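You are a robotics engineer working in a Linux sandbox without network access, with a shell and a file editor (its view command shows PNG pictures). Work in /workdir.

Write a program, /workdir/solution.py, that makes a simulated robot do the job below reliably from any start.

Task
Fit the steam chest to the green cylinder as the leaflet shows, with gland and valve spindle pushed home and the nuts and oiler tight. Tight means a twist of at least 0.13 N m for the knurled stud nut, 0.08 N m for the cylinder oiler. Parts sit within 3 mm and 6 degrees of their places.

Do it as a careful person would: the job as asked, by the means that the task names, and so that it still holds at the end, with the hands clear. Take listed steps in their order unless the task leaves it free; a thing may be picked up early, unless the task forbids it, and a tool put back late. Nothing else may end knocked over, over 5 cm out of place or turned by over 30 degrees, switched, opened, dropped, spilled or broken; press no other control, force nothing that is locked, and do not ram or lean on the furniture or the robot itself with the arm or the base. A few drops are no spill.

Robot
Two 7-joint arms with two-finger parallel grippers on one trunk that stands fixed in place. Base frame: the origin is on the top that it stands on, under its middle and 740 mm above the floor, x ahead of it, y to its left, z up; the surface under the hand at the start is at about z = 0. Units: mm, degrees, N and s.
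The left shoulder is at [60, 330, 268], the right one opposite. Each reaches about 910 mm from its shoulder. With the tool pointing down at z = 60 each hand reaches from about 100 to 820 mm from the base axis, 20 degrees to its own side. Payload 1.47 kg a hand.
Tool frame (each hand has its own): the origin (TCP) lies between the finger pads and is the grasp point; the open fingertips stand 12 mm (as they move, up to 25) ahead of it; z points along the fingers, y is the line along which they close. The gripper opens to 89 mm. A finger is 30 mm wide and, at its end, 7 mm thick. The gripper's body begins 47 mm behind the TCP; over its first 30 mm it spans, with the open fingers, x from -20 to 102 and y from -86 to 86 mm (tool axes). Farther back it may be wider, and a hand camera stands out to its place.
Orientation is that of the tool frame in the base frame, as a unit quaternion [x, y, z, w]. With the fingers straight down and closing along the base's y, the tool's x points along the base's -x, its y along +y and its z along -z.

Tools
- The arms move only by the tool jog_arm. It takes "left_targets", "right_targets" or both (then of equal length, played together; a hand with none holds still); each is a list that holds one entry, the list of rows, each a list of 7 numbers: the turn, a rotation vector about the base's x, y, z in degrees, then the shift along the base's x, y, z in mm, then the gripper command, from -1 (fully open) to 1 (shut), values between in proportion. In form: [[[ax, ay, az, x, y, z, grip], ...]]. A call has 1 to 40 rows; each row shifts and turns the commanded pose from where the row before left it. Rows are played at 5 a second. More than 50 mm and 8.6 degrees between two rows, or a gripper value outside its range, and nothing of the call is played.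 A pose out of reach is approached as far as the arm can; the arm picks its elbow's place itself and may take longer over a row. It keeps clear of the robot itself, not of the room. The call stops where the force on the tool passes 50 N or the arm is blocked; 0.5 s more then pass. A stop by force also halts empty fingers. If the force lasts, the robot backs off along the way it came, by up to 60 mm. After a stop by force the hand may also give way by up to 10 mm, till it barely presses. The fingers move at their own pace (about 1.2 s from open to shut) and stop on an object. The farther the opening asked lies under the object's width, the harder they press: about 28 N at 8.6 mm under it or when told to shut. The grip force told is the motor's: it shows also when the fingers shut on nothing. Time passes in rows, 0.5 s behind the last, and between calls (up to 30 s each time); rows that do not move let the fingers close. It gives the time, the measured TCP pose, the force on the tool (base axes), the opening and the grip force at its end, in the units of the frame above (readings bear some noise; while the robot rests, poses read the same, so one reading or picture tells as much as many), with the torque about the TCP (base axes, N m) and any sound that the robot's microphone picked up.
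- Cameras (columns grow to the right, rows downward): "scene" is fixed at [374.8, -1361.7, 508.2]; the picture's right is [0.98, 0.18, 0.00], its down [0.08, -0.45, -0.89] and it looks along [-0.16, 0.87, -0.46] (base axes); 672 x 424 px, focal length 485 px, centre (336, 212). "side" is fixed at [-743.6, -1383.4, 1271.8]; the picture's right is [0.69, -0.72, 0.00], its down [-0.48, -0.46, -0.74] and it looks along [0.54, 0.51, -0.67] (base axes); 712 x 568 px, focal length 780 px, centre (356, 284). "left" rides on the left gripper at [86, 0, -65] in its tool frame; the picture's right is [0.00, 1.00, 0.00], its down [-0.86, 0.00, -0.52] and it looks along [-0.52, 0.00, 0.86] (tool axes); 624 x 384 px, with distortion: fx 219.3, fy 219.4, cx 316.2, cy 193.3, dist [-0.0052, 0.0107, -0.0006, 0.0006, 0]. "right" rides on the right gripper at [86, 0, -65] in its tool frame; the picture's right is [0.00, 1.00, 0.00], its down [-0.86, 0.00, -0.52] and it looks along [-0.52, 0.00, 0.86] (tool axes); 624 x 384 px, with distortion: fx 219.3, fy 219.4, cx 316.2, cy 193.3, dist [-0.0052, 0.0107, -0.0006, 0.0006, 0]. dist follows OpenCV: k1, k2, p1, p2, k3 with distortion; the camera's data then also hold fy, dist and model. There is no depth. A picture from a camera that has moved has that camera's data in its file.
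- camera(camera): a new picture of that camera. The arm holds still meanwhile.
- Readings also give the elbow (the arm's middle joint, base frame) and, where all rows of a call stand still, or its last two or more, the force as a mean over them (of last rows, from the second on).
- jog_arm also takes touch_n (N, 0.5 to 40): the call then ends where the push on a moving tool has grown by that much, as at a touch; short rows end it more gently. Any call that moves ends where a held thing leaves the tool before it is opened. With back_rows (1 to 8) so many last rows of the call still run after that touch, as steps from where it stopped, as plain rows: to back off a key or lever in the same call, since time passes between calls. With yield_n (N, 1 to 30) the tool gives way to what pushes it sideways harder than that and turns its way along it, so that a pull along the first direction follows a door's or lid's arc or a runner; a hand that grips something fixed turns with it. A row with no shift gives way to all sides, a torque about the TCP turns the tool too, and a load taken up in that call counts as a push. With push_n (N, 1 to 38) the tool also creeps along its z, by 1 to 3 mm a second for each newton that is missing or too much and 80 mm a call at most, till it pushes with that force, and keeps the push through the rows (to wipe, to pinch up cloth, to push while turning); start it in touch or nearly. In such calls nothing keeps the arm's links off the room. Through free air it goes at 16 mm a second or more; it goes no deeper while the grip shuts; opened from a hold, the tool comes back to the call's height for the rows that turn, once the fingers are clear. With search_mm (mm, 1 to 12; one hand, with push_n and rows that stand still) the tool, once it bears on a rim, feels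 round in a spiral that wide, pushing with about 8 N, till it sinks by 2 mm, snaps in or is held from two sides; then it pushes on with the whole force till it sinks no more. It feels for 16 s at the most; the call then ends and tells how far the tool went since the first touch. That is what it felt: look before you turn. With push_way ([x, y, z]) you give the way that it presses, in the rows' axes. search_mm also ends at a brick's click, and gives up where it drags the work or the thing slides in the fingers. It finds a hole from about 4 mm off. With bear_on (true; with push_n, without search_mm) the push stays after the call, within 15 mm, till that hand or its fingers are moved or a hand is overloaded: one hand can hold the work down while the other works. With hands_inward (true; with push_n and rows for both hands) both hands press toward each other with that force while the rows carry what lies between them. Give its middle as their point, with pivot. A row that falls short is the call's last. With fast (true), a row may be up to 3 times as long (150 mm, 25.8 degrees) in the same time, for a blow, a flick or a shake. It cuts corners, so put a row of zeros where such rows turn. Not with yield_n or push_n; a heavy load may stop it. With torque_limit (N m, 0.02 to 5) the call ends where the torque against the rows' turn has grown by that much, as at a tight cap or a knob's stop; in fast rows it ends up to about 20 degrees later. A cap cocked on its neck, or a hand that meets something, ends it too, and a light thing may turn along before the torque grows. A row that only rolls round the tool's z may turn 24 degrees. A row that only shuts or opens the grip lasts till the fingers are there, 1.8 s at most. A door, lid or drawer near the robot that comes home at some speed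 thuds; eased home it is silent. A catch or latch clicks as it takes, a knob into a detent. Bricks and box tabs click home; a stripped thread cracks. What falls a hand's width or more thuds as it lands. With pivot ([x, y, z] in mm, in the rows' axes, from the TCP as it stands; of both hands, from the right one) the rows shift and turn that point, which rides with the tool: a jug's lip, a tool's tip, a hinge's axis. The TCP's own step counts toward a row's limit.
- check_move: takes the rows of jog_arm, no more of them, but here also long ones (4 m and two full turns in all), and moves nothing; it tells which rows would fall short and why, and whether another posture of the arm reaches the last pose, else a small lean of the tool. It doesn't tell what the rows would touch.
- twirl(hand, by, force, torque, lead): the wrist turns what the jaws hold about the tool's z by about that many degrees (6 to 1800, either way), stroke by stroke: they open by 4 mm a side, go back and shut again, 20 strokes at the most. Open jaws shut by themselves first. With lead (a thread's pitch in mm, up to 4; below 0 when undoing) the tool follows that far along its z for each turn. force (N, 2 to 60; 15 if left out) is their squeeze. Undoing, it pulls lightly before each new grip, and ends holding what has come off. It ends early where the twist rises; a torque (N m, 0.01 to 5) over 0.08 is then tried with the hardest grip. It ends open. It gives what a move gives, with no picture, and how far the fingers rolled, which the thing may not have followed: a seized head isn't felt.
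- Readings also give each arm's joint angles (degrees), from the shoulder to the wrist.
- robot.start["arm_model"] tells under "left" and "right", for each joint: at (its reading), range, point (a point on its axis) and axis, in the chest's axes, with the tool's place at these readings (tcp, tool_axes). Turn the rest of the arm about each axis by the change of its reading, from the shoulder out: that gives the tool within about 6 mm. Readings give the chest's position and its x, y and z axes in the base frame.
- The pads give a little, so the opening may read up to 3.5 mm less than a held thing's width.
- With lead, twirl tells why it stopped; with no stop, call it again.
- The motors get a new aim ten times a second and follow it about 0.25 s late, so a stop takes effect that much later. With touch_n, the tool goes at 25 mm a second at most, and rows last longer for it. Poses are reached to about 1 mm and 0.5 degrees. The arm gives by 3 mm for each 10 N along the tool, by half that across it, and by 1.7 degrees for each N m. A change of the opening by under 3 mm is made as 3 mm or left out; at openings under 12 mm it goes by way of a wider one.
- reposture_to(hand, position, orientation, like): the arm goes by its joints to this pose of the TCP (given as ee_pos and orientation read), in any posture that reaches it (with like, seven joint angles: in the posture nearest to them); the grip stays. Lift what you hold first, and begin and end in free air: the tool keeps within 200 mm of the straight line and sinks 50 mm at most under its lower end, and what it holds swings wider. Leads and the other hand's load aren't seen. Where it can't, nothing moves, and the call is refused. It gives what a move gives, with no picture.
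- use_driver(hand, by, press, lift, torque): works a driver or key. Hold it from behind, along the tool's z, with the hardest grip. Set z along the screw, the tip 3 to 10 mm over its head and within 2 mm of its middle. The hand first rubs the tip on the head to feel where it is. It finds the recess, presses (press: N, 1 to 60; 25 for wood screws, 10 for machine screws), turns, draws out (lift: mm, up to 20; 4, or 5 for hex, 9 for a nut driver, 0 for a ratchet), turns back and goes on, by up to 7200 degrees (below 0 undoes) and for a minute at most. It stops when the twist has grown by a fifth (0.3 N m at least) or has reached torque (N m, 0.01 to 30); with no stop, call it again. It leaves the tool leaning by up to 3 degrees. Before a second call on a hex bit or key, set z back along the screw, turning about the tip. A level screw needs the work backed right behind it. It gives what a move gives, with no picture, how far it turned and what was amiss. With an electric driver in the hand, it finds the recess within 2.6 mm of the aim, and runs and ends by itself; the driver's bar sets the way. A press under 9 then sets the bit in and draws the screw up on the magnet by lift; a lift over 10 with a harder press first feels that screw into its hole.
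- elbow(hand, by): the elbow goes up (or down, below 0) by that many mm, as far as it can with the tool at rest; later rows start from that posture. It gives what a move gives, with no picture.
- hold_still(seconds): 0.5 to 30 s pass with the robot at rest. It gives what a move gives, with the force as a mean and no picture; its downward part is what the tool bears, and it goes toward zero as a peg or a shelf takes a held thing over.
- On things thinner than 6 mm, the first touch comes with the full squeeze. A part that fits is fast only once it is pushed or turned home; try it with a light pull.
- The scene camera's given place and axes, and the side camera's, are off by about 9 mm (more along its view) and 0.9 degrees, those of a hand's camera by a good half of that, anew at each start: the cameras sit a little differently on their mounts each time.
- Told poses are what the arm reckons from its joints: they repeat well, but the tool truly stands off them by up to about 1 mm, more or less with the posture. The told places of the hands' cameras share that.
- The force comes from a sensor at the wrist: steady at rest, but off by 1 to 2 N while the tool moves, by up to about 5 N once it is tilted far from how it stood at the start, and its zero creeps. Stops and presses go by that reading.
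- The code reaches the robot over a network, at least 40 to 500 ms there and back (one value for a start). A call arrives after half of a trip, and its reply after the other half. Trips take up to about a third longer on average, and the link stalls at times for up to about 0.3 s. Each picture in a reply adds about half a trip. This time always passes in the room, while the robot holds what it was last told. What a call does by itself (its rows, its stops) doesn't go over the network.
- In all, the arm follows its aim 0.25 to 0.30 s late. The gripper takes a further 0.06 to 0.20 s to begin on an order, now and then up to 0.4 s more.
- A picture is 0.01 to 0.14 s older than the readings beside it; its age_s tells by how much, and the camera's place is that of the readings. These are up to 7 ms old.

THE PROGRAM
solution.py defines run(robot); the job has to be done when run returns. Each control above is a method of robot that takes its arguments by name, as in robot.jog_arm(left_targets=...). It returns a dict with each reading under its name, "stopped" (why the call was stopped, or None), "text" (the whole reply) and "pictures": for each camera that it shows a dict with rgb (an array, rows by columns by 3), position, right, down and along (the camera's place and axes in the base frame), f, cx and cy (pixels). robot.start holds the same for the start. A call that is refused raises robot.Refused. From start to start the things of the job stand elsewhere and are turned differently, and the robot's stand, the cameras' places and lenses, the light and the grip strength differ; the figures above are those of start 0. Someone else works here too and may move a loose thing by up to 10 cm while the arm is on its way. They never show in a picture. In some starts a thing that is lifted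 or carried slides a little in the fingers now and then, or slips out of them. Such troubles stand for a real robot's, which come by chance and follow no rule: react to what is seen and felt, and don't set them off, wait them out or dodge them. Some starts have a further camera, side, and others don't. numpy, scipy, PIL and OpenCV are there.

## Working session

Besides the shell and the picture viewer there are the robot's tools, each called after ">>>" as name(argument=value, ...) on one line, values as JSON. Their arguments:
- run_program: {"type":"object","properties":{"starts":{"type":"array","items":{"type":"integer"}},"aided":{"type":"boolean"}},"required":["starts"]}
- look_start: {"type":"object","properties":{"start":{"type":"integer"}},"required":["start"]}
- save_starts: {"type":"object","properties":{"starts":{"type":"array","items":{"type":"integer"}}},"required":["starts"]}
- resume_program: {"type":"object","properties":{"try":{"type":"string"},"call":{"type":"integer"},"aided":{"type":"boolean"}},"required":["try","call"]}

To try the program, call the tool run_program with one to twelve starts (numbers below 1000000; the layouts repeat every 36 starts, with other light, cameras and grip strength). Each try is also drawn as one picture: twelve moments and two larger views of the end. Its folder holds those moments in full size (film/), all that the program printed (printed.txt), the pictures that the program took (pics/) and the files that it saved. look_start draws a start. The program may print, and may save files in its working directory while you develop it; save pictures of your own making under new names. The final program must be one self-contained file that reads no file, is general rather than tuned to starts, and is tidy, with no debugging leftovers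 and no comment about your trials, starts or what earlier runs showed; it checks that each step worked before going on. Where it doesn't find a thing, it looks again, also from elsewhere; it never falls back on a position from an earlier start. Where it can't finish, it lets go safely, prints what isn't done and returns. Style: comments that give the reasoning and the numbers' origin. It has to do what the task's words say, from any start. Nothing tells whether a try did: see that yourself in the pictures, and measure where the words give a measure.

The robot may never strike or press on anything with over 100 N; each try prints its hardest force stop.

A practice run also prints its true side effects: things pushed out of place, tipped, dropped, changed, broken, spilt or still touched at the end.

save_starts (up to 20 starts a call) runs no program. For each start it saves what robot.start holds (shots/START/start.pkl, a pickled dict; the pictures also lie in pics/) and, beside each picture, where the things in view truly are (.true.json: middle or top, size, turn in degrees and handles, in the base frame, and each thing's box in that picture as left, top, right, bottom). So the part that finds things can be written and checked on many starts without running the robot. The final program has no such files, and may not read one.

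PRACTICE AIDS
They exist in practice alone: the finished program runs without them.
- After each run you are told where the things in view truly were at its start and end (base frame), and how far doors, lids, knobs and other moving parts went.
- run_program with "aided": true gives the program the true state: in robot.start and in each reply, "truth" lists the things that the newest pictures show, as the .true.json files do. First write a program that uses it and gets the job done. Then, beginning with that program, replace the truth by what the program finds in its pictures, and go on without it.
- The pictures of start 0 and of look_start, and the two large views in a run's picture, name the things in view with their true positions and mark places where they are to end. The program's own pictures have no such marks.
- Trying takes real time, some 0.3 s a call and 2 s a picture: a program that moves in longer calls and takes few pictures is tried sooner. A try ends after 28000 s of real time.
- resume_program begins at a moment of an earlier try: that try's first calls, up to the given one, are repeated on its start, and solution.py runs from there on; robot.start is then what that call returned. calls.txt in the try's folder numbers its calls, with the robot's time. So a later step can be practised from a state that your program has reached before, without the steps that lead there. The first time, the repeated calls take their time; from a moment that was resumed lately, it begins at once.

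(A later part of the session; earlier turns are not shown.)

```bash
cd /workdir; cat src/c_find.py; cat dev/run.py dev/shim.py
```

```text
# ------------------------------------------------------------------------------------------
# Finding the parts
# ------------------------------------------------------------------------------------------
COUNTS = {"cylinder": 1, "gasket": 2, "valve": 1, "chest": 1, "gland": 1, "spindle": 1,
          "cover": 1, "nut": 4, "oiler": 1}
KEY_COLOUR = {"cylinder": "steel", "gasket": "copper", "valve": "bronze", "chest": "steel",
              "gland": "brass", "spindle": "steel", "cover": "green", "nut": "brass",
              "oiler": "brass"}
STANDS = {"gasket": "rack", "spindle": "rest"}


def lying(kind, pitch=0, roll=0):
    """A part's pose when it lies on the mat, tipped that way."""
    at = pose(pitch=pitch, roll=roll)
    return moved(at, -apply(at, SHAPES[kind].corners)[:, 2].min() * Z)


# How each part can lie, and after how many degrees of yaw it looks the same again. The first
# way is the one in which it is laid out; it may come to lie in the others later.
RESTING = {
    "cylinder": [(pose(), 360)],
    "gasket": [(pose(20 * Z), 180), (pose(), 180)],
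    "valve": [(pose(), 180), (lying("valve", roll=90), 360), (lying("valve", 90), 360),
              (lying("valve", roll=180), 180)],
    "chest": [(pose(), 180), (lying("chest", roll=90), 360), (lying("chest", 90), 360)],
    "gland": [(lying("gland"), 360), (lying("gland", 90), 60)],
    "spindle": [(pose(25 * Z), 360), (lying("spindle", -2.5), 360)],
    "cover": [(pose(), 180), (lying("cover", roll=149), 360), (lying("cover", 160), 360),
              (lying("cover", 90), 360)],
    "nut": [(pose(), 1), (lying("nut", 90), 180)],
    "oiler": [(lying("oiler", 86), 360), (pose(), 1)],
}


def scale(view, thing):
    """Pixels per millimetre at a thing."""
    return view.focal[0] / max(apply(inv(view.camera), thing.centre)[2], 30)


def silhouette(view, thing, unhidden, border):
    """A thing drawn on a cutout of the picture with a border of some millimetres: the colours'
    numbers, which of those pixels show, and the cutout's slices."""
    pixels = view.pixels(apply(thing.pose, thing.shape.corners))
    border = border * scale(view, thing) + 2
    low = np.clip(pixels.min(0) - border, 0, view.size - 1).astype(int)
    high = np.clip(pixels.max(0) + border, low + 1, view.size).astype(int)
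    canvas = np.zeros((high - low)[::-1], np.uint8)
    view.paint(thing, canvas, low)
    cutout = slice(low[1], high[1]), slice(low[0], high[0])
    return canvas, unhidden[cutout], cutout


def likeness(view, thing, unhidden):
    """How well a thing's colours fill its outline and end there, from 0 to 1. Small patches
    count for more than their area, as it is they that tell one end from the other."""
    canvas, shows, cutout = silhouette(view, thing, unhidden, 6)
    total, weights = 0.0, 1e-6
    for number, colour in enumerate(COLOURS[1:], 2):
        mine = shows & (canvas == number)
        if mine.any():
            seen, area = view.colours[colour][cutout], mine.sum()
            spilt = seen[shows & (canvas == 0)].sum() * (colour == KEY_COLOUR.get(thing.kind))
            total += np.sqrt(area) * seen[mine].sum() / (area + spilt)
            weights += np.sqrt(area)
    return float(total / weights)


def share_in_sight(view, thing, others):
    return view.shows(apply(thing.pose, thing.shape.skin[::3]), others).mean()


def on_our_mat(view, thing, unhidden):
    """The other kits on the bench and the leaflet's drawings have the same colours, but
    they are not surrounded by the blue mat."""
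    canvas, shows, cutout = silhouette(view, thing, unhidden, 25)
    around = shows & (canvas == 0)
    return around.any() and view.colours["mat"][cutout][around].mean() > 0.3


def blobs(view, colour, unhidden):
    """The middle and the area of each patch of a colour."""
    mask = ((view.colours[colour] > 0.4) & unhidden).astype(np.uint8)
    _, _, stats, middles = cv2.connectedComponentsWithStats(mask)
    return [(middle, area) for middle, area in zip(middles[1:], stats[1:, 4]) if area > 30]


def lay_on(view, thing, middle, unhidden):
    """Shift a thing along the bench until its key colour has its middle at a pixel. Returns
    the area that this colour then covers."""
    area = 0
    for _ in range(2):
        canvas, shows, cutout = silhouette(view, thing, unhidden, 0)
        rows, columns = np.nonzero(shows & (canvas == COLOURS.index(KEY_COLOUR[thing.kind]) + 1))
        area = len(rows)
        if area:
            now = columns.mean() + cutout[1].start, rows.mean() + cutout[0].start
            level = thing.centre[2]
            thing.pose = moved(thing.pose, view.on_level(middle, level) - view.on_level(now, level))
    return area


def nudge(view, thing, unhidden):
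    """Shift and turn a thing for as long as its colours fit better."""
    step, best = 0.08 * thing.shape.radius, likeness(view, thing, unhidden)
    for own_shift, yaw in ((X, 0), (Y, 0), (ORIGIN, 4), (X, 0), (Y, 0)):
        for sign in (-1, 1):
            for _ in range(5):
                shift = turn(heading(thing.pose[:, 0]) * Z) @ own_shift * step * sign
                trial = thing.at(pose(thing.centre + shift, sign * yaw) @ pose(-thing.centre)
                                 @ thing.pose)
                score = likeness(view, trial, unhidden)
                if score <= best:
                    break
                best, thing.pose = score, trial.pose


def sliding(thing, shift=2.0, degrees=3.0, rise=0.0):
    """The motions of a thing that rests on something level, in the form that fit_edges takes."""
    back, middle = thing.pose[:3, :3].T, thing.shape.middle
    up = back @ Z
    return np.array([np.r_[shift * back @ X, ORIGIN], np.r_[shift * back @ Y, ORIGIN],
                     np.r_[rise * up, ORIGIN],
                     np.r_[np.radians(degrees) * np.cross(middle, up), degrees * up]]).T


def sharpen(view, thing, others=()):
    """Take a thing's pose from where its colours put it to where its edges are."""
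    pixel = 1 / scale(view, thing)
    reach = 3 * pixel + 0.06 * thing.shape.radius
    for _ in range(3):      # again if the best place was at the rim of the range
        before = thing.centre
        view.scan(thing, lattice((X, reach, 0.75 * pixel), (Y, reach, 0.75 * pixel)),
                  lattice((Z, 9, 3)), others)
        if np.abs(thing.centre - before).max() < reach - pixel:
            break
    fit_edges([view], {thing: sliding(thing)}, others, reaches=(2, 1.5))


def stand_agrees(view, thing, known):
    """A gasket or the spindle lies raised if, and only if, there is wood under it."""
    if thing.kind not in STANDS:
        return True
    level = RESTING[thing.kind][0][0][2, 3]
    stand = Thing(STANDS[thing.kind], pose((*thing.pose[:2, 3], level), heading(thing.pose[:, 0])))
    return (likeness(view, stand, view.unhidden([thing, *known])) > 0.25) == on_stand(thing)


def on_stand(thing):
    return thing.kind in STANDS and 15 < thing.pose[2, 3] < 30


def perched(thing):
    """Whether a part lies on or against something other than the mat or its stand."""
    return not any(angle_between(thing.pose[2, :3], resting[2, :3]) < 1
                   and abs(thing.pose[2, 3] - resting[2, 3]) < 0.5
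                   for resting, _ in RESTING[thing.kind])


def find(view, kinds, known=(), as_laid_out=False):
    """The parts of these kinds that a view shows, other than the known things. A true match
    scores 1.3 to 1.9 for colours and edges together; chance matches stay below."""
    unhidden, found = view.unhidden(known), []
    patches = {colour: blobs(view, colour, unhidden) for colour in map(KEY_COLOUR.get, kinds)}
    for kind in kinds:
        for (middle, area), (way, (resting, period)) in itertools.product(
                patches[KEY_COLOUR[kind]], enumerate(RESTING[kind][:1 if as_laid_out else None])):
            centre = apply(resting, SHAPES[kind].middle)
            spot = view.on_level(middle, centre[2])
            tries = [Thing(kind, pose(spot, yaw) @ pose(-centre) @ resting)
                     for yaw in range(0, period, 8 if kind == "spindle" else 15)]
            if norm(spot - view.camera[:3, 3]) > 520 \
                    or not 0.35 < lay_on(view, tries[0], middle, unhidden) / area < 3.5:
                continue
            for thing in tries[1:]:
                lay_on(view, thing, middle, unhidden)
            tries.sort(key=lambda thing: -likeness(view, thing, unhidden))
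            if likeness(view, tries[0], unhidden) < 0.3 or not on_our_mat(view, tries[0], unhidden):
                continue
            # The colours of the likeliest may fit nearly as well when turned; the edges decide.
            turned = [t for t in tries if norm(difference(t.pose, tries[0].pose)[1]) > 50]
            for thing in [tries[0]] + turned[:1]:
                nudge(view, thing, unhidden)
                sharpen(view, thing, known)
                colours, edges = likeness(view, thing, unhidden), view.support(thing, known)
                thing.score = colours + edges - 0.05 * (way > 0)
                if thing.score > 1.1 and edges > 0.35 and stand_agrees(view, thing, known) \
                        and share_in_sight(view, thing, known) > 0.6:
                    found.append(thing)
    return best_apart(found)


def overlap(a, b):
    """Whether one thing's middle lies within the other, or within 8 mm of it."""
    def within(thing, point):
        own, corners = apply(inv(thing.pose), point), thing.shape.corners
        return (own > corners.min(0) - 8).all() and (own < corners.max(0) + 8).all()
    return within(a, np.r_[b.centre[:2], a.centre[2]]) or within(b, np.r_[a.centre[:2], b.centre[2]])


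def best_apart(things):
    """Of things that claim the same spot, only the one with the best score. A piece of a large
    part can pass for a small part, so size counts too."""
    kept = []
    for thing in sorted(things, key=lambda t: -t.score - 0.004 * t.shape.radius):
        if not any(overlap(thing, other) for other in kept):
            kept.append(thing)
    return kept


def evidence(view, known):
    """For each colour's number, how much each pixel speaks for an unknown thing of that colour,
    rather than for the mat or a known thing. A known thing may hide it, so it counts less."""
    canvas = np.zeros(view.rgb.shape[:2], np.uint8)
    for thing in sorted(known, key=lambda t: t.centre[2]):
        if apply(inv(view.camera), thing.centre)[2] > 0:
            view.paint(thing, canvas)
    seen = np.array([view.colours["mat"], np.maximum(view.colours["steel"], 0.5)]
                    + [view.colours[colour] for colour in COLOURS[1:]], np.float32)
    expected = np.max([cv2.dilate((canvas == number).astype(np.uint8), np.ones((3, 3))) * picture
                       for number, picture in enumerate(seen)], 0)
    gain = np.maximum(seen - expected - 0.15, np.where(canvas > 0, -0.25, -0.8))
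    return (gain * (view.unhidden() & view.inside(np.indices(view.size).T))).astype(np.float32)


def look_up(view, gain, numbers, points):
    column, row = np.moveaxis(np.clip(view.pixels(points) + 0.5, 0, view.size - 1).astype(int), -1, 0)
    return gain[numbers, row, column]


def likely_places(views, gains, shape, around):
    """The four places within 180 mm where the views agree best on an unexplained patch of a
    shape's size, in each of its main colours."""
    places = lattice((X, 180, 6), (Y, 180, 6), (Z, 78, 6)) + (*around[:2], 82)
    numbers = np.flatnonzero(np.bincount(shape.surface[2]) > 0.1 * len(shape.surface[2]))
    votes = np.zeros(len(places))
    for view, gain in zip(views, gains):
        blur = 0.4 * shape.radius * view.focal[0] / 220
        patches = np.array([cv2.GaussianBlur(g, (0, 0), blur) - cv2.GaussianBlur(g, (0, 0), 3 * blur)
                            for g in np.maximum(gain[numbers], 0)])
        vote = look_up(view, patches, np.arange(len(numbers))[:, None], places)
        votes += np.sqrt(np.maximum(vote, 0)).prod(0) ** (1 / len(numbers))
    chosen = []
    for _ in range(4):
        chosen.append(places[votes.argmax()])
        votes[norm(places - chosen[-1], axis=1) < shape.radius + 10] = 0
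    return np.array(chosen)


def colour_fit(views, gains, shape, rotations, centres):
    """For many poses at once: the evidence that the shape covers, per usual area of it."""
    points, normals, numbers, shown = shape.surface
    points = (points - shape.middle) @ rotations.transpose(0, 2, 1) + centres[:, None]
    total = 0
    for view, gain in zip(views, gains):
        eye = unit(np.einsum("hji,hj->hi", rotations, view.camera[:3, 3] - centres))
        areas = np.maximum(eye @ normals.T, 0) * shown[(eye @ DIRECTIONS.T).argmax(1)]
        total += 4 * (areas * look_up(view, gain, numbers, points)).mean(1)
    return total / len(views)


def evolve(views, gains, shape, rotations, places, axes):
    """Start from each rotation near one of the places, and improve the best 24 of these poses
    by random changes that grow smaller, turning about the given axes only. Returns those poses
    and their colour_fit, the best first."""
    rng, kept, brood = np.random.default_rng(0), 24, 24
    size = 2 + 0.12 * shape.radius
    centres = rng.choice(places, len(rotations)) + size * rng.normal(size=(len(rotations), 3))
    best = np.argsort(-colour_fit(views, gains, shape, rotations, centres))[:kept]
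    for spread in np.geomspace(1, 0.1, 14):
        shifts, turns = spread * rng.normal(size=(2, kept * brood, 3)) \
            * (np.arange(kept * brood) % brood > 0)[:, None]
        centres = centres[best].repeat(brood, 0) + 0.7 * size * shifts
        rotations = Rotation.from_rotvec(12 * turns * axes, degrees=True).as_matrix() \
            @ rotations[best].repeat(brood, 0)
        scores = colour_fit(views, gains, shape, rotations, centres)
        best = scores.reshape(kept, brood).argmax(1) + brood * np.arange(kept)
    return [(rigid(rotations[i], centres[i]) @ pose(-shape.middle), scores[i])
            for i in sorted(best, key=lambda i: -scores[i])]


def make_out(views, kind, around, known):
    """Find a part that may have fallen anyhow, from views from several sides; None if they
    don't show it. It is taken to lie in one of its usual ways unless another fits clearly better."""
    shape, gains = SHAPES[kind], [evidence(view, known) for view in views]
    places, found = likely_places(views, gains, shape, around), []
    searches = [(np.array([turn(yaw * Z) @ at[:3, :3] for yaw in np.arange(0, 360, 0.6)]), Z)
                for at in {at[2, :3].tobytes(): at for at, _ in RESTING[kind]}.values()]
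    for rotations, axes in searches + [(Rotation.random(4000, random_state=0).as_matrix(), X + Y + Z)]:
        level, tried = axes is Z, []
        for at, colours in evolve(views, gains, shape, rotations, places, axes):
            if len(tried) < (2 if level else 5) and colours > 0.1 and all(
                    norm(np.r_[difference(at, other)]) > 12 for other in tried):
                tried.append(at)
                thing = Thing(kind, at)
                if kind == "gasket" and at[2, 2] < 0:       # it is the same on both sides
                    thing.pose = at @ pose(2 * Z, roll=180)
                fit_edges(views, {thing: sliding(thing, rise=2) if level else [2, 2, 2, 4, 4, 4]},
                          known, reaches=(5, 4, 3, 2, 1.5))
                for resting, _ in RESTING[kind] if level else ():
                    drop = thing.pose[2, 3] - resting[2, 3]
                    if angle_between(thing.pose[2, :3], resting[2, :3]) < 1 and abs(drop) < 2.5:
                        thing.pose = moved(thing.pose, -drop * Z)
                edges = np.mean(sorted(view.support(thing, known) for view in views)[-2:])
                colours = colour_fit(views, gains, shape, thing.pose[None, :3, :3],
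                                     thing.centre[None])[0]
                thing.score = edges + colours + 0.08 * level + 0.08 * (not perched(thing))
                thing.detail = (edges, colours, level)
                if edges > 0.4 and colours > 0.1:
                    found.append(thing)
    make_out.found = found
    return max(found, key=lambda thing: thing.score, default=None)


def rod_end(views, cylinder):
    """1 if the piston rod is at the cylinder's +x end, -1 if at the other. It leaves the end
    cover through a brass nut."""
    votes = sum(end * view.sample("brass", apply(cylinder.pose, [(63 * end, 0, 51)])).sum()
                for view in views for end in (-1, 1))
    return 1 if votes >= 0 else -1


def bore_end(view, chest, others=()):
    """1 if the view shows the chest's bore at its +x end, -1 if at the other, 0 if it can't
    tell. The bore is a grey patch, 12.4 mm wide, in one of the two green end faces."""
    eye = apply(inv(chest.pose), view.camera[:3, 3])
    end = int(np.sign(eye[0]))
    middle = np.array([end * PLATE[0], 0, 13])
    bore, beside = (apply(chest.pose, [middle + (0, y, z) for y in ys for z in (-2, 0, 2)])
                    for ys in ((-3, 0, 3), (-16, -13, 13, 16)))
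    height = 12.4 * end * unit(eye - middle)[0] * scale(view, chest)
    if height < 4 or not view.shows(np.vstack([bore, beside]),
                                    [other for other in others if other is not chest]).all():
        return 0
    bore, beside = view.sample("green", bore).mean(), view.sample("green", beside).mean()
    return 0 if beside < 0.8 else end if bore < 0.4 else -end if bore > 0.9 else 0


def map_the_rest(views, things):
    """Heights, on Ground's grid, of what stands on the bench besides the known things.

    Whatever no view shows as bare mat is an obstacle. The large pale ones are leaflets, which
    lean back from their front edge and rise by 1.4 mm for each millimetre. The others are
    pieces of other kits, about 30 mm high."""
    cell = 5
    grid = np.moveaxis(np.indices(Ground.SIZE // cell), 0, -1) * cell + Ground.CORNER + cell / 2
    points = np.dstack([grid, np.zeros(grid.shape[:2])])
    looked_at, blue, green, pale = np.zeros((4, *grid.shape[:2]), np.uint8)
    for view in views:
        pixels = view.pixels(points)
        column, row = np.moveaxis(np.clip(pixels.round().astype(int), 0, view.size - 1), -1, 0)
        shows = view.inside(pixels) & view.unhidden()[row, column] \
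            & (norm(points - view.camera[:3, 3], axis=2) < 640)
        looked_at |= shows
        for seen, colour in ((blue, "mat"), (green, "green"), (pale, "steel")):
            mask = cv2.erode((view.colours[colour] > 0.4).astype(np.uint8), np.ones((3, 3)))
            _, labels, stats, _ = cv2.connectedComponentsWithStats(mask)
            seen |= shows & ((labels > 0) & (stats[labels, 4] > 1500))[row, column]
    known = (Ground(things).height(points) > 0).astype(np.uint8)
    # Closing by 100 mm bridges the drawings; opening by as much leaves nothing but leaflets.
    paper = cv2.morphologyEx(pale & ~blue & ~known & (grid[..., 0] > 280), cv2.MORPH_CLOSE,
                             np.ones((21, 21))) & ~blue
    paper = cv2.morphologyEx(paper, cv2.MORPH_OPEN, np.ones((15, 21)))
    heights = np.minimum(1.4 * cell * np.cumsum(np.maximum.accumulate(paper), 0), 200)
    # A part also hides a strip of mat beside it, which is no obstacle.
    pieces = looked_at & ~blue & ~green & ~cv2.dilate(known, np.ones((11, 11)))
    pieces = cv2.morphologyEx(pieces, cv2.MORPH_OPEN, np.ones((3, 3))) * (grid[..., 0] > 0)
    heights = np.maximum(cv2.dilate(heights, np.ones((3, 3))), 30 * pieces)
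    return np.kron(heights, np.ones((cell, cell))).astype(np.float32)
import traceback, base64
SPY=None
def note(*a):
    if a[0]=='=====':
        SPY.note(*a,'cpu %.0f real %.0f'%(_time.process_time(),_time.time()-SPY.t0))
        if a[1]>=LAST: raise Enough()
        if SPY.job.ready and not any(x.holding for x in SPY.job.arms): dump(SPY.job,a[1],SPY)
    else: SPY.note('   #',*a)
    if a[0]=='SETBACK' and not isinstance(a[1],Setback): SPY.note(traceback.format_exc())
class Enough(BaseException): pass
def dump(job,k,spy):
    def th(t): return (t.kind,t.pose,t.lost,t.step and [s.name for s in STEPS].index(t.step.name),t.stand and job.stands.index(t.stand))
    st=dict(cyl=job.cylinder.pose,parts=[th(t) for t in job.fitted+job.parts],stands=[(s.kind,s.pose) for s in job.stands],heights=job.heights[::5,::5].astype(np.uint8),bore=job.bore_known,
      arms=[{n:getattr(a,n) for n in ('mount_error','mat_colour','aim','landings','opening','parked','told_mount','shoulder','roll_sign')} for a in job.arms])
    pickle.dump(st,open('s%02d_%d.pkl'%(k,spy.n),'wb'))
def restore(job,robot,st):
    job.arms=[]
    for side,d in zip(('left','right'),st['arms']):
        a=Arm.__new__(Arm); a.__dict__.update(d); a.robot=robot; a.side=side; a.holding=a.in_hand=a.way_out=a.taken_from=None; a.calibrated=True; job.arms.append(a)
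    r=robot.hold_still(seconds=.5)
    for a in job.arms: a.reply=r
    job.left,job.right=job.arms
    job.cylinder=Thing('cylinder',st['cyl']); job.parts=[]; job.fitted=[]; job.stands=[Thing(k,p) for k,p in st['stands']]; job.searches=0; job.ready=True
    for k,p,lost,s,sd in st['parts']:
        t=Thing(k,p); t.lost=lost; t.step=None if s is None else STEPS[s]; t.stand=None if sd is None else job.stands[sd]; (job.parts if s is None else job.fitted).append(t)
    job.heights=np.kron(st['heights'],np.ones((5,5))).astype(np.float32); job.bore_known=st['bore']
_init=Job.__init__
def __init(job,robot):
    if STATE:
        import zlib; restore(job,robot,pickle.loads(zlib.decompress(base64.b64decode(STATE))))
    else: _init(job,robot)
    SPY.arms={a.side:a for a in job.arms}; SPY.job=job
Job.__init__=__init
_run=run
def run(robot):
    global SPY
    SPY=spy=Spy(robot)
    try: _run(spy)
    except Enough: pass
    except Exception as e:
        spy.note(traceback.format_exc()); print('CRASH',repr(e))
    print(round(spy.clock),'s; real',round(_time.time()-spy.t0),'cpu',round(_time.process_time()))
Job.TRIES=5


# ---- dev shim ----
import pickle, time as _time, os as _os
np.set_printoptions(precision=2, suppress=True, linewidth=170)
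def ps(m): return np.r_[m[:3,3],Rotation.from_matrix(m[:3,:3]).as_euler('ZYX',degrees=True)]
def tp(m): return np.r_[m[:3,3],attitude(m)]
KIND={'green cylinder':'cylinder','copper gasket':'gasket','slide valve':'valve','steam chest':'chest','brass gland':'gland','valve spindle':'spindle','chest cover':'cover','knurled stud nut':'nut','cylinder oiler':'oiler'}
def from_truth(t):
    k=KIND.get(t['name'])
    if not k: return None
    R=pose(yaw=t['yaw'])
    if k=='oiler' and t['tilt']>45: R=pose(yaw=t['yaw']+180,pitch=86)
    mid=SHAPES[k].middle if k!='cylinder' else np.array([19,0,65])
    R[:3,3]=np.array(t['centre'])-R[:3,:3]@mid
    return Thing(k,R)
class Spy:
    def __init__(s,r):
        s.r=r; s.start=r.start; s.Refused=r.Refused; s.n=0; s.log=open('log.txt','w'); s.truth=r.start.get('truth',[]); s.clock=0; s.t0=_time.time(); s.arms={}; s.npic=0; s.job=None
    def note(s,*a): print(*a,file=s.log,flush=True)
    def __getattr__(s,name):
        f=getattr(s.r,name)
        def call(**k):
            s.n+=1
            try: r=f(**k)
            except s.Refused as e:
                s.note(s.n,name,'REFUSED',e); raise
            s.clock=r.get('clock',s.clock)
            if r.get('truth'): s.truth=r['truth']
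            h=k.get('hand') or k.get('camera') or ('left' if 'left_targets' in k else 'right')
            o={a:(np.round(b,2).tolist() if not isinstance(b,(str,bool)) else b) for a,b in k.items() if 'targets' not in a and a not in('hand','camera')}
            if name=='camera':
                a=s.arms.get(h); s.npic+=1
                d={'picture':r['pictures'][h],'truth':r.get('truth'),'side':h}
                if a: d.update(width=a.width,told_mount=a.told_mount,mount_error=a.mount_error,holding=a.holding and a.holding.kind,in_hand=a.in_hand)
                j=getattr(s,'job',None)
                if j and j.cylinder: d['things']=[(t.kind,t.pose,[x.name for x in STEPS].index(t.step.name) if t.step else 'lost' if t.lost else None) for t in [j.cylinder]+j.fitted+j.parts+j.stands]
                ok,png=cv2.imencode('.png',d['picture']['rgb']); d['picture']=dict(d['picture'],rgb=png)
                pickle.dump(d,open('v%04d.pkl'%s.n,'wb')); s.note(s.n,'camera',h)
            elif name=='check_move': s.note(s.n,'check',h,len(k[h+'_targets'][0]),r['text'][:170].replace('\n',' '))
            elif h+'_ee_pos' in r:
                m=rigid(Rotation.from_quat(r[h+'_orientation']).as_matrix(),r[h+'_ee_pos']); a=s.arms.get(h)
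                ex=[l for l in r['text'].split('\n') if not l.startswith(('left','right','chest','clock','stopped','stops so','joints allow'))]
                s.note(s.n,'%.0fs'%s.clock,name[:5],h[0],len(k[h+'_targets'][0]) if h+'_targets' in k else '',o or '',tp(m).round(1),'e',(m[:3,3]-a.aim[:3,3]).round(1) if a else '','F',r[h+'_force'],'T',r[h+'_wrist_torque'],'w',r[h+'_width'],'J7',r[h+'_joint angles'][6],'el',round(r[h+'_elbow'][2]),(r['stopped'] or '')[:100],ex or '')
            return r
        return call
```

```bash
cd /workdir; for s in 19; do grep "=====\|SETBACK\|# " runs/051_start$s/log.txt | cut -c1-190 | head -120; done
```

```text
===== 1 the first gasket cpu 0 real 0
   # grasp gasket (array([0., 1., 0.]), 58)  [226.27 226.81  34.02 -83.81 -10.     0.  ] 10.998376936089471
   # DROP gasket 24 [297.31  -8.17 152.08 -75.08   0.11  -0.07]
   # SETBACK dropped on purpose
===== 1 the first gasket cpu 31 real 132
   # assembly [297.38 -84.33  -0.23 -89.95  -0.02   0.04] 0.9 334
   # make_out gasket (array([299.49,  29.94,  24.26, 115.62,  -8.67, -11.87]), array([1.  , 1.18, 0.  ]), True)
   # make_out gasket (array([299.21,  30.34,  23.88, 115.47,  -8.88, -11.96]), array([0.93, 0.84, 0.  ]), True)
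   # assembly [297.27 -84.82   0.24 -89.7    0.02   0.04] 0.86 334
   # assembly [294.99 -85.96   0.27 -89.77   0.03   0.01] 0.88 162
   # grasp gasket (array([0., 1., 0.]), 58)  [299.33  16.55  36.83 113.92   0.   -11.82] 9.958014934625396
   # SETBACK the gasket slipped out of the fingers
===== 1 the first gasket cpu 40 real 193
   # assembly [294.68 -85.83   0.28 -89.76  -0.03  -0.01] 0.8 235
   # make_out gasket (array([290.77,  11.66,  52.58, -44.26, -23.94, -15.14]), array([0.99, 1.15, 0.  ]), True)
   # assembly [294.1  -85.9   -0.52 -89.59  -0.01  -0.05] 0.84 339
   # assembly [295.09 -85.25   0.28 -89.81   0.1    0.01] 0.85 279
   # grasp gasket (array([0., 1., 0.]), 58)  [287.78  20.16  63.32 134.51 -19.4   14.66] 11.293297943943884
   # assembly [294.76 -85.65  -0.14 -89.86  -0.02   0.01] 0.9 213
   # slide gasket 53.2 [-0.4  -0.4   1.2   0.06 -0.03  0.01]
   # slide gasket 52.9 [-0.1  -0.6   0.6   0.    0.02  0.  ]
   # slide gasket 53.1 [ 0.1   0.2   0.4  -0.03  0.   -0.01]
   # slide gasket 52.9 [-0.2  -0.4   1.    0.07  0.01  0.  ]
   # slide gasket 43.6 [ 3.2  -0.7  -0.5   0.02 -0.01  0.  ]
   # slide gasket 7.7 [ 0.3   0.    0.8   0.01 -0.01  0.01]
   # assembly [294.67 -85.75   0.16 -89.89  -0.03  -0.04] 0.81 290
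   # seated gasket [-0.26 -0.44 -0.23] 0.1694528426515876 1.0 0.94
===== 2 the slide valve cpu 47 real 311
   # grasp valve (array([0., 1., 0.]), 28)  [529.11 238.17  30.77 -77.41   0.     0.  ] 0.0
   # DROP valve 2 [492.64 194.92  40.43  72.75  -0.12  -0.23]
   # SETBACK dropped on purpose
===== 2 the slide valve cpu 48 real 329
   # make_out valve (array([514.13, 208.49,   0.  , 112.42,   0.  ,   0.  ]), array([0.96, 0.65, 1.  ]), False)
   # assembly [297.77 -84.52  -0.09 -89.9   -0.03   0.02] 0.81 370
   # grasp valve (array([0., 1., 0.]), 28)  [513.49 208.38  30.77 -66.81   0.     0.  ] 0.0
   # assembly [296.97 -84.18  -0.11 -90.04  -0.01  -0.05] 0.82 359
   # assembly [296.86 -84.37  -0.23 -89.9   -0.01  -0.05] 0.75 183
   # slide valve 3.3 [ 0.3   0.    1.5   0.   -0.02  0.  ]
   # slide valve 1.5 [-0.3  -0.2   1.9   0.03 -0.03  0.01]
   # assembly [297.14 -84.39  -0.16 -89.89   0.03   0.06] 0.77 329
   # seated valve [0.43 1.5  0.15] 0.5229845352700908 0.92 0.85
   # assembly [297.39 -84.51   0.09 -89.78  -0.05   0.03] 0.84 317
   # seated valve [0.33 1.41 0.05] 0.11946636640933576 0.93 0.5
   # SETBACK the valve is not in its place
===== 2 the slide valve cpu 57 real 405
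   # assembly [297.52 -84.37  -0.07 -89.82  -0.02   0.03] 0.83 309
   # assembly [294.52 -85.68   0.11 -89.84  -0.01  -0.02] 0.7 324
   # grasp valve (array([0., 1., 0.]), 28)  [296.15 -86.05 107.92  89.45   0.    -0.15] 0.0
   # assembly [294.56 -85.78  -0.04 -89.87  -0.    -0.01] 0.78 349
   # assembly [294.54 -85.73   0.19 -89.88  -0.01  -0.01] 0.74 192
   # slide valve 1.1 [-0.3  -0.3   1.7   0.05 -0.04  0.01]
   # assembly [294.78 -85.4    0.07 -89.85   0.04   0.03] 0.79 319
   # seated valve [-2.09  1.46  0.16] 0.19777378418834293 0.89 0.84
   # assembly [294.41 -85.58   0.3  -89.94   0.05  -0.04] 0.75 327
   # seated valve [-2.02  1.52  0.09] 0.30727585312124905 0.95 0.87
   # SETBACK the valve is not in its place
===== 2 the slide valve cpu 60 real 450
   # assembly [294.57 -85.82  -0.04 -89.79  -0.03   0.01] 0.79 323
   # assembly [294.55 -85.7   -0.02 -89.78  -0.05   0.02] 0.7 328
   # grasp valve (array([0., 1., 0.]), 28)  [296.04 -83.63 108.16  90.14   0.     0.04] 0.0
   # assembly [294.19 -86.31  -0.03 -89.79  -0.08  -0.05] 0.74 387
   # assembly [294.39 -85.96  -0.08 -89.78  -0.08  -0.07] 0.84 167
   # slide valve 2.7 [0.1  0.   0.1  0.01 0.   0.  ]
   # slide valve 1.0 [0.3  0.2  1.4  0.04 0.   0.  ]
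   # assembly [294.31 -86.18   0.05 -89.74  -0.07  -0.12] 0.82 357
   # seated valve [ 2.22 -0.14  0.16] 0.19924693364040996 0.91 0.84
   # assembly [294.21 -85.54   0.01 -89.84   0.01  -0.03] 0.74 332
   # seated valve [ 2.81 -0.21  0.08] 0.6194871104706869 0.95 0.87
   # SETBACK the valve is not in its place
===== 2 the slide valve cpu 63 real 511
   # assembly [294.57 -85.94  -0.09 -89.65  -0.01   0.03] 0.8 324
   # assembly [294.11 -85.68   0.01 -89.79  -0.    -0.05] 0.74 311
   # grasp valve (array([0., 1., 0.]), 28)  [294.15 -88.37 108.86  89.71   0.     0.07] 0.0
   # assembly [294.28 -86.17   0.05 -89.78  -0.09  -0.07] 0.79 368
   # assembly [294.63 -86.05   0.   -89.85  -0.08  -0.08] 0.88 173
   # slide valve 3.2 [-0.1   0.    1.9  -0.01  0.    0.  ]
   # slide valve 1.2 [ 0.3  -0.1   1.7   0.05  0.03 -0.01]
   # assembly [294.71 -86.1    0.   -89.76  -0.12   0.07] 0.76 342
   # seated valve [2.16 1.2  0.1 ] 0.4702497811732909 0.89 0.85
   # assembly [294.4  -85.75   0.07 -89.77  -0.01  -0.  ] 0.73 325
   # seated valve [2.4  1.42 0.03] 0.08663991850435006 0.95 0.88
   # SETBACK the valve is not in its place
```

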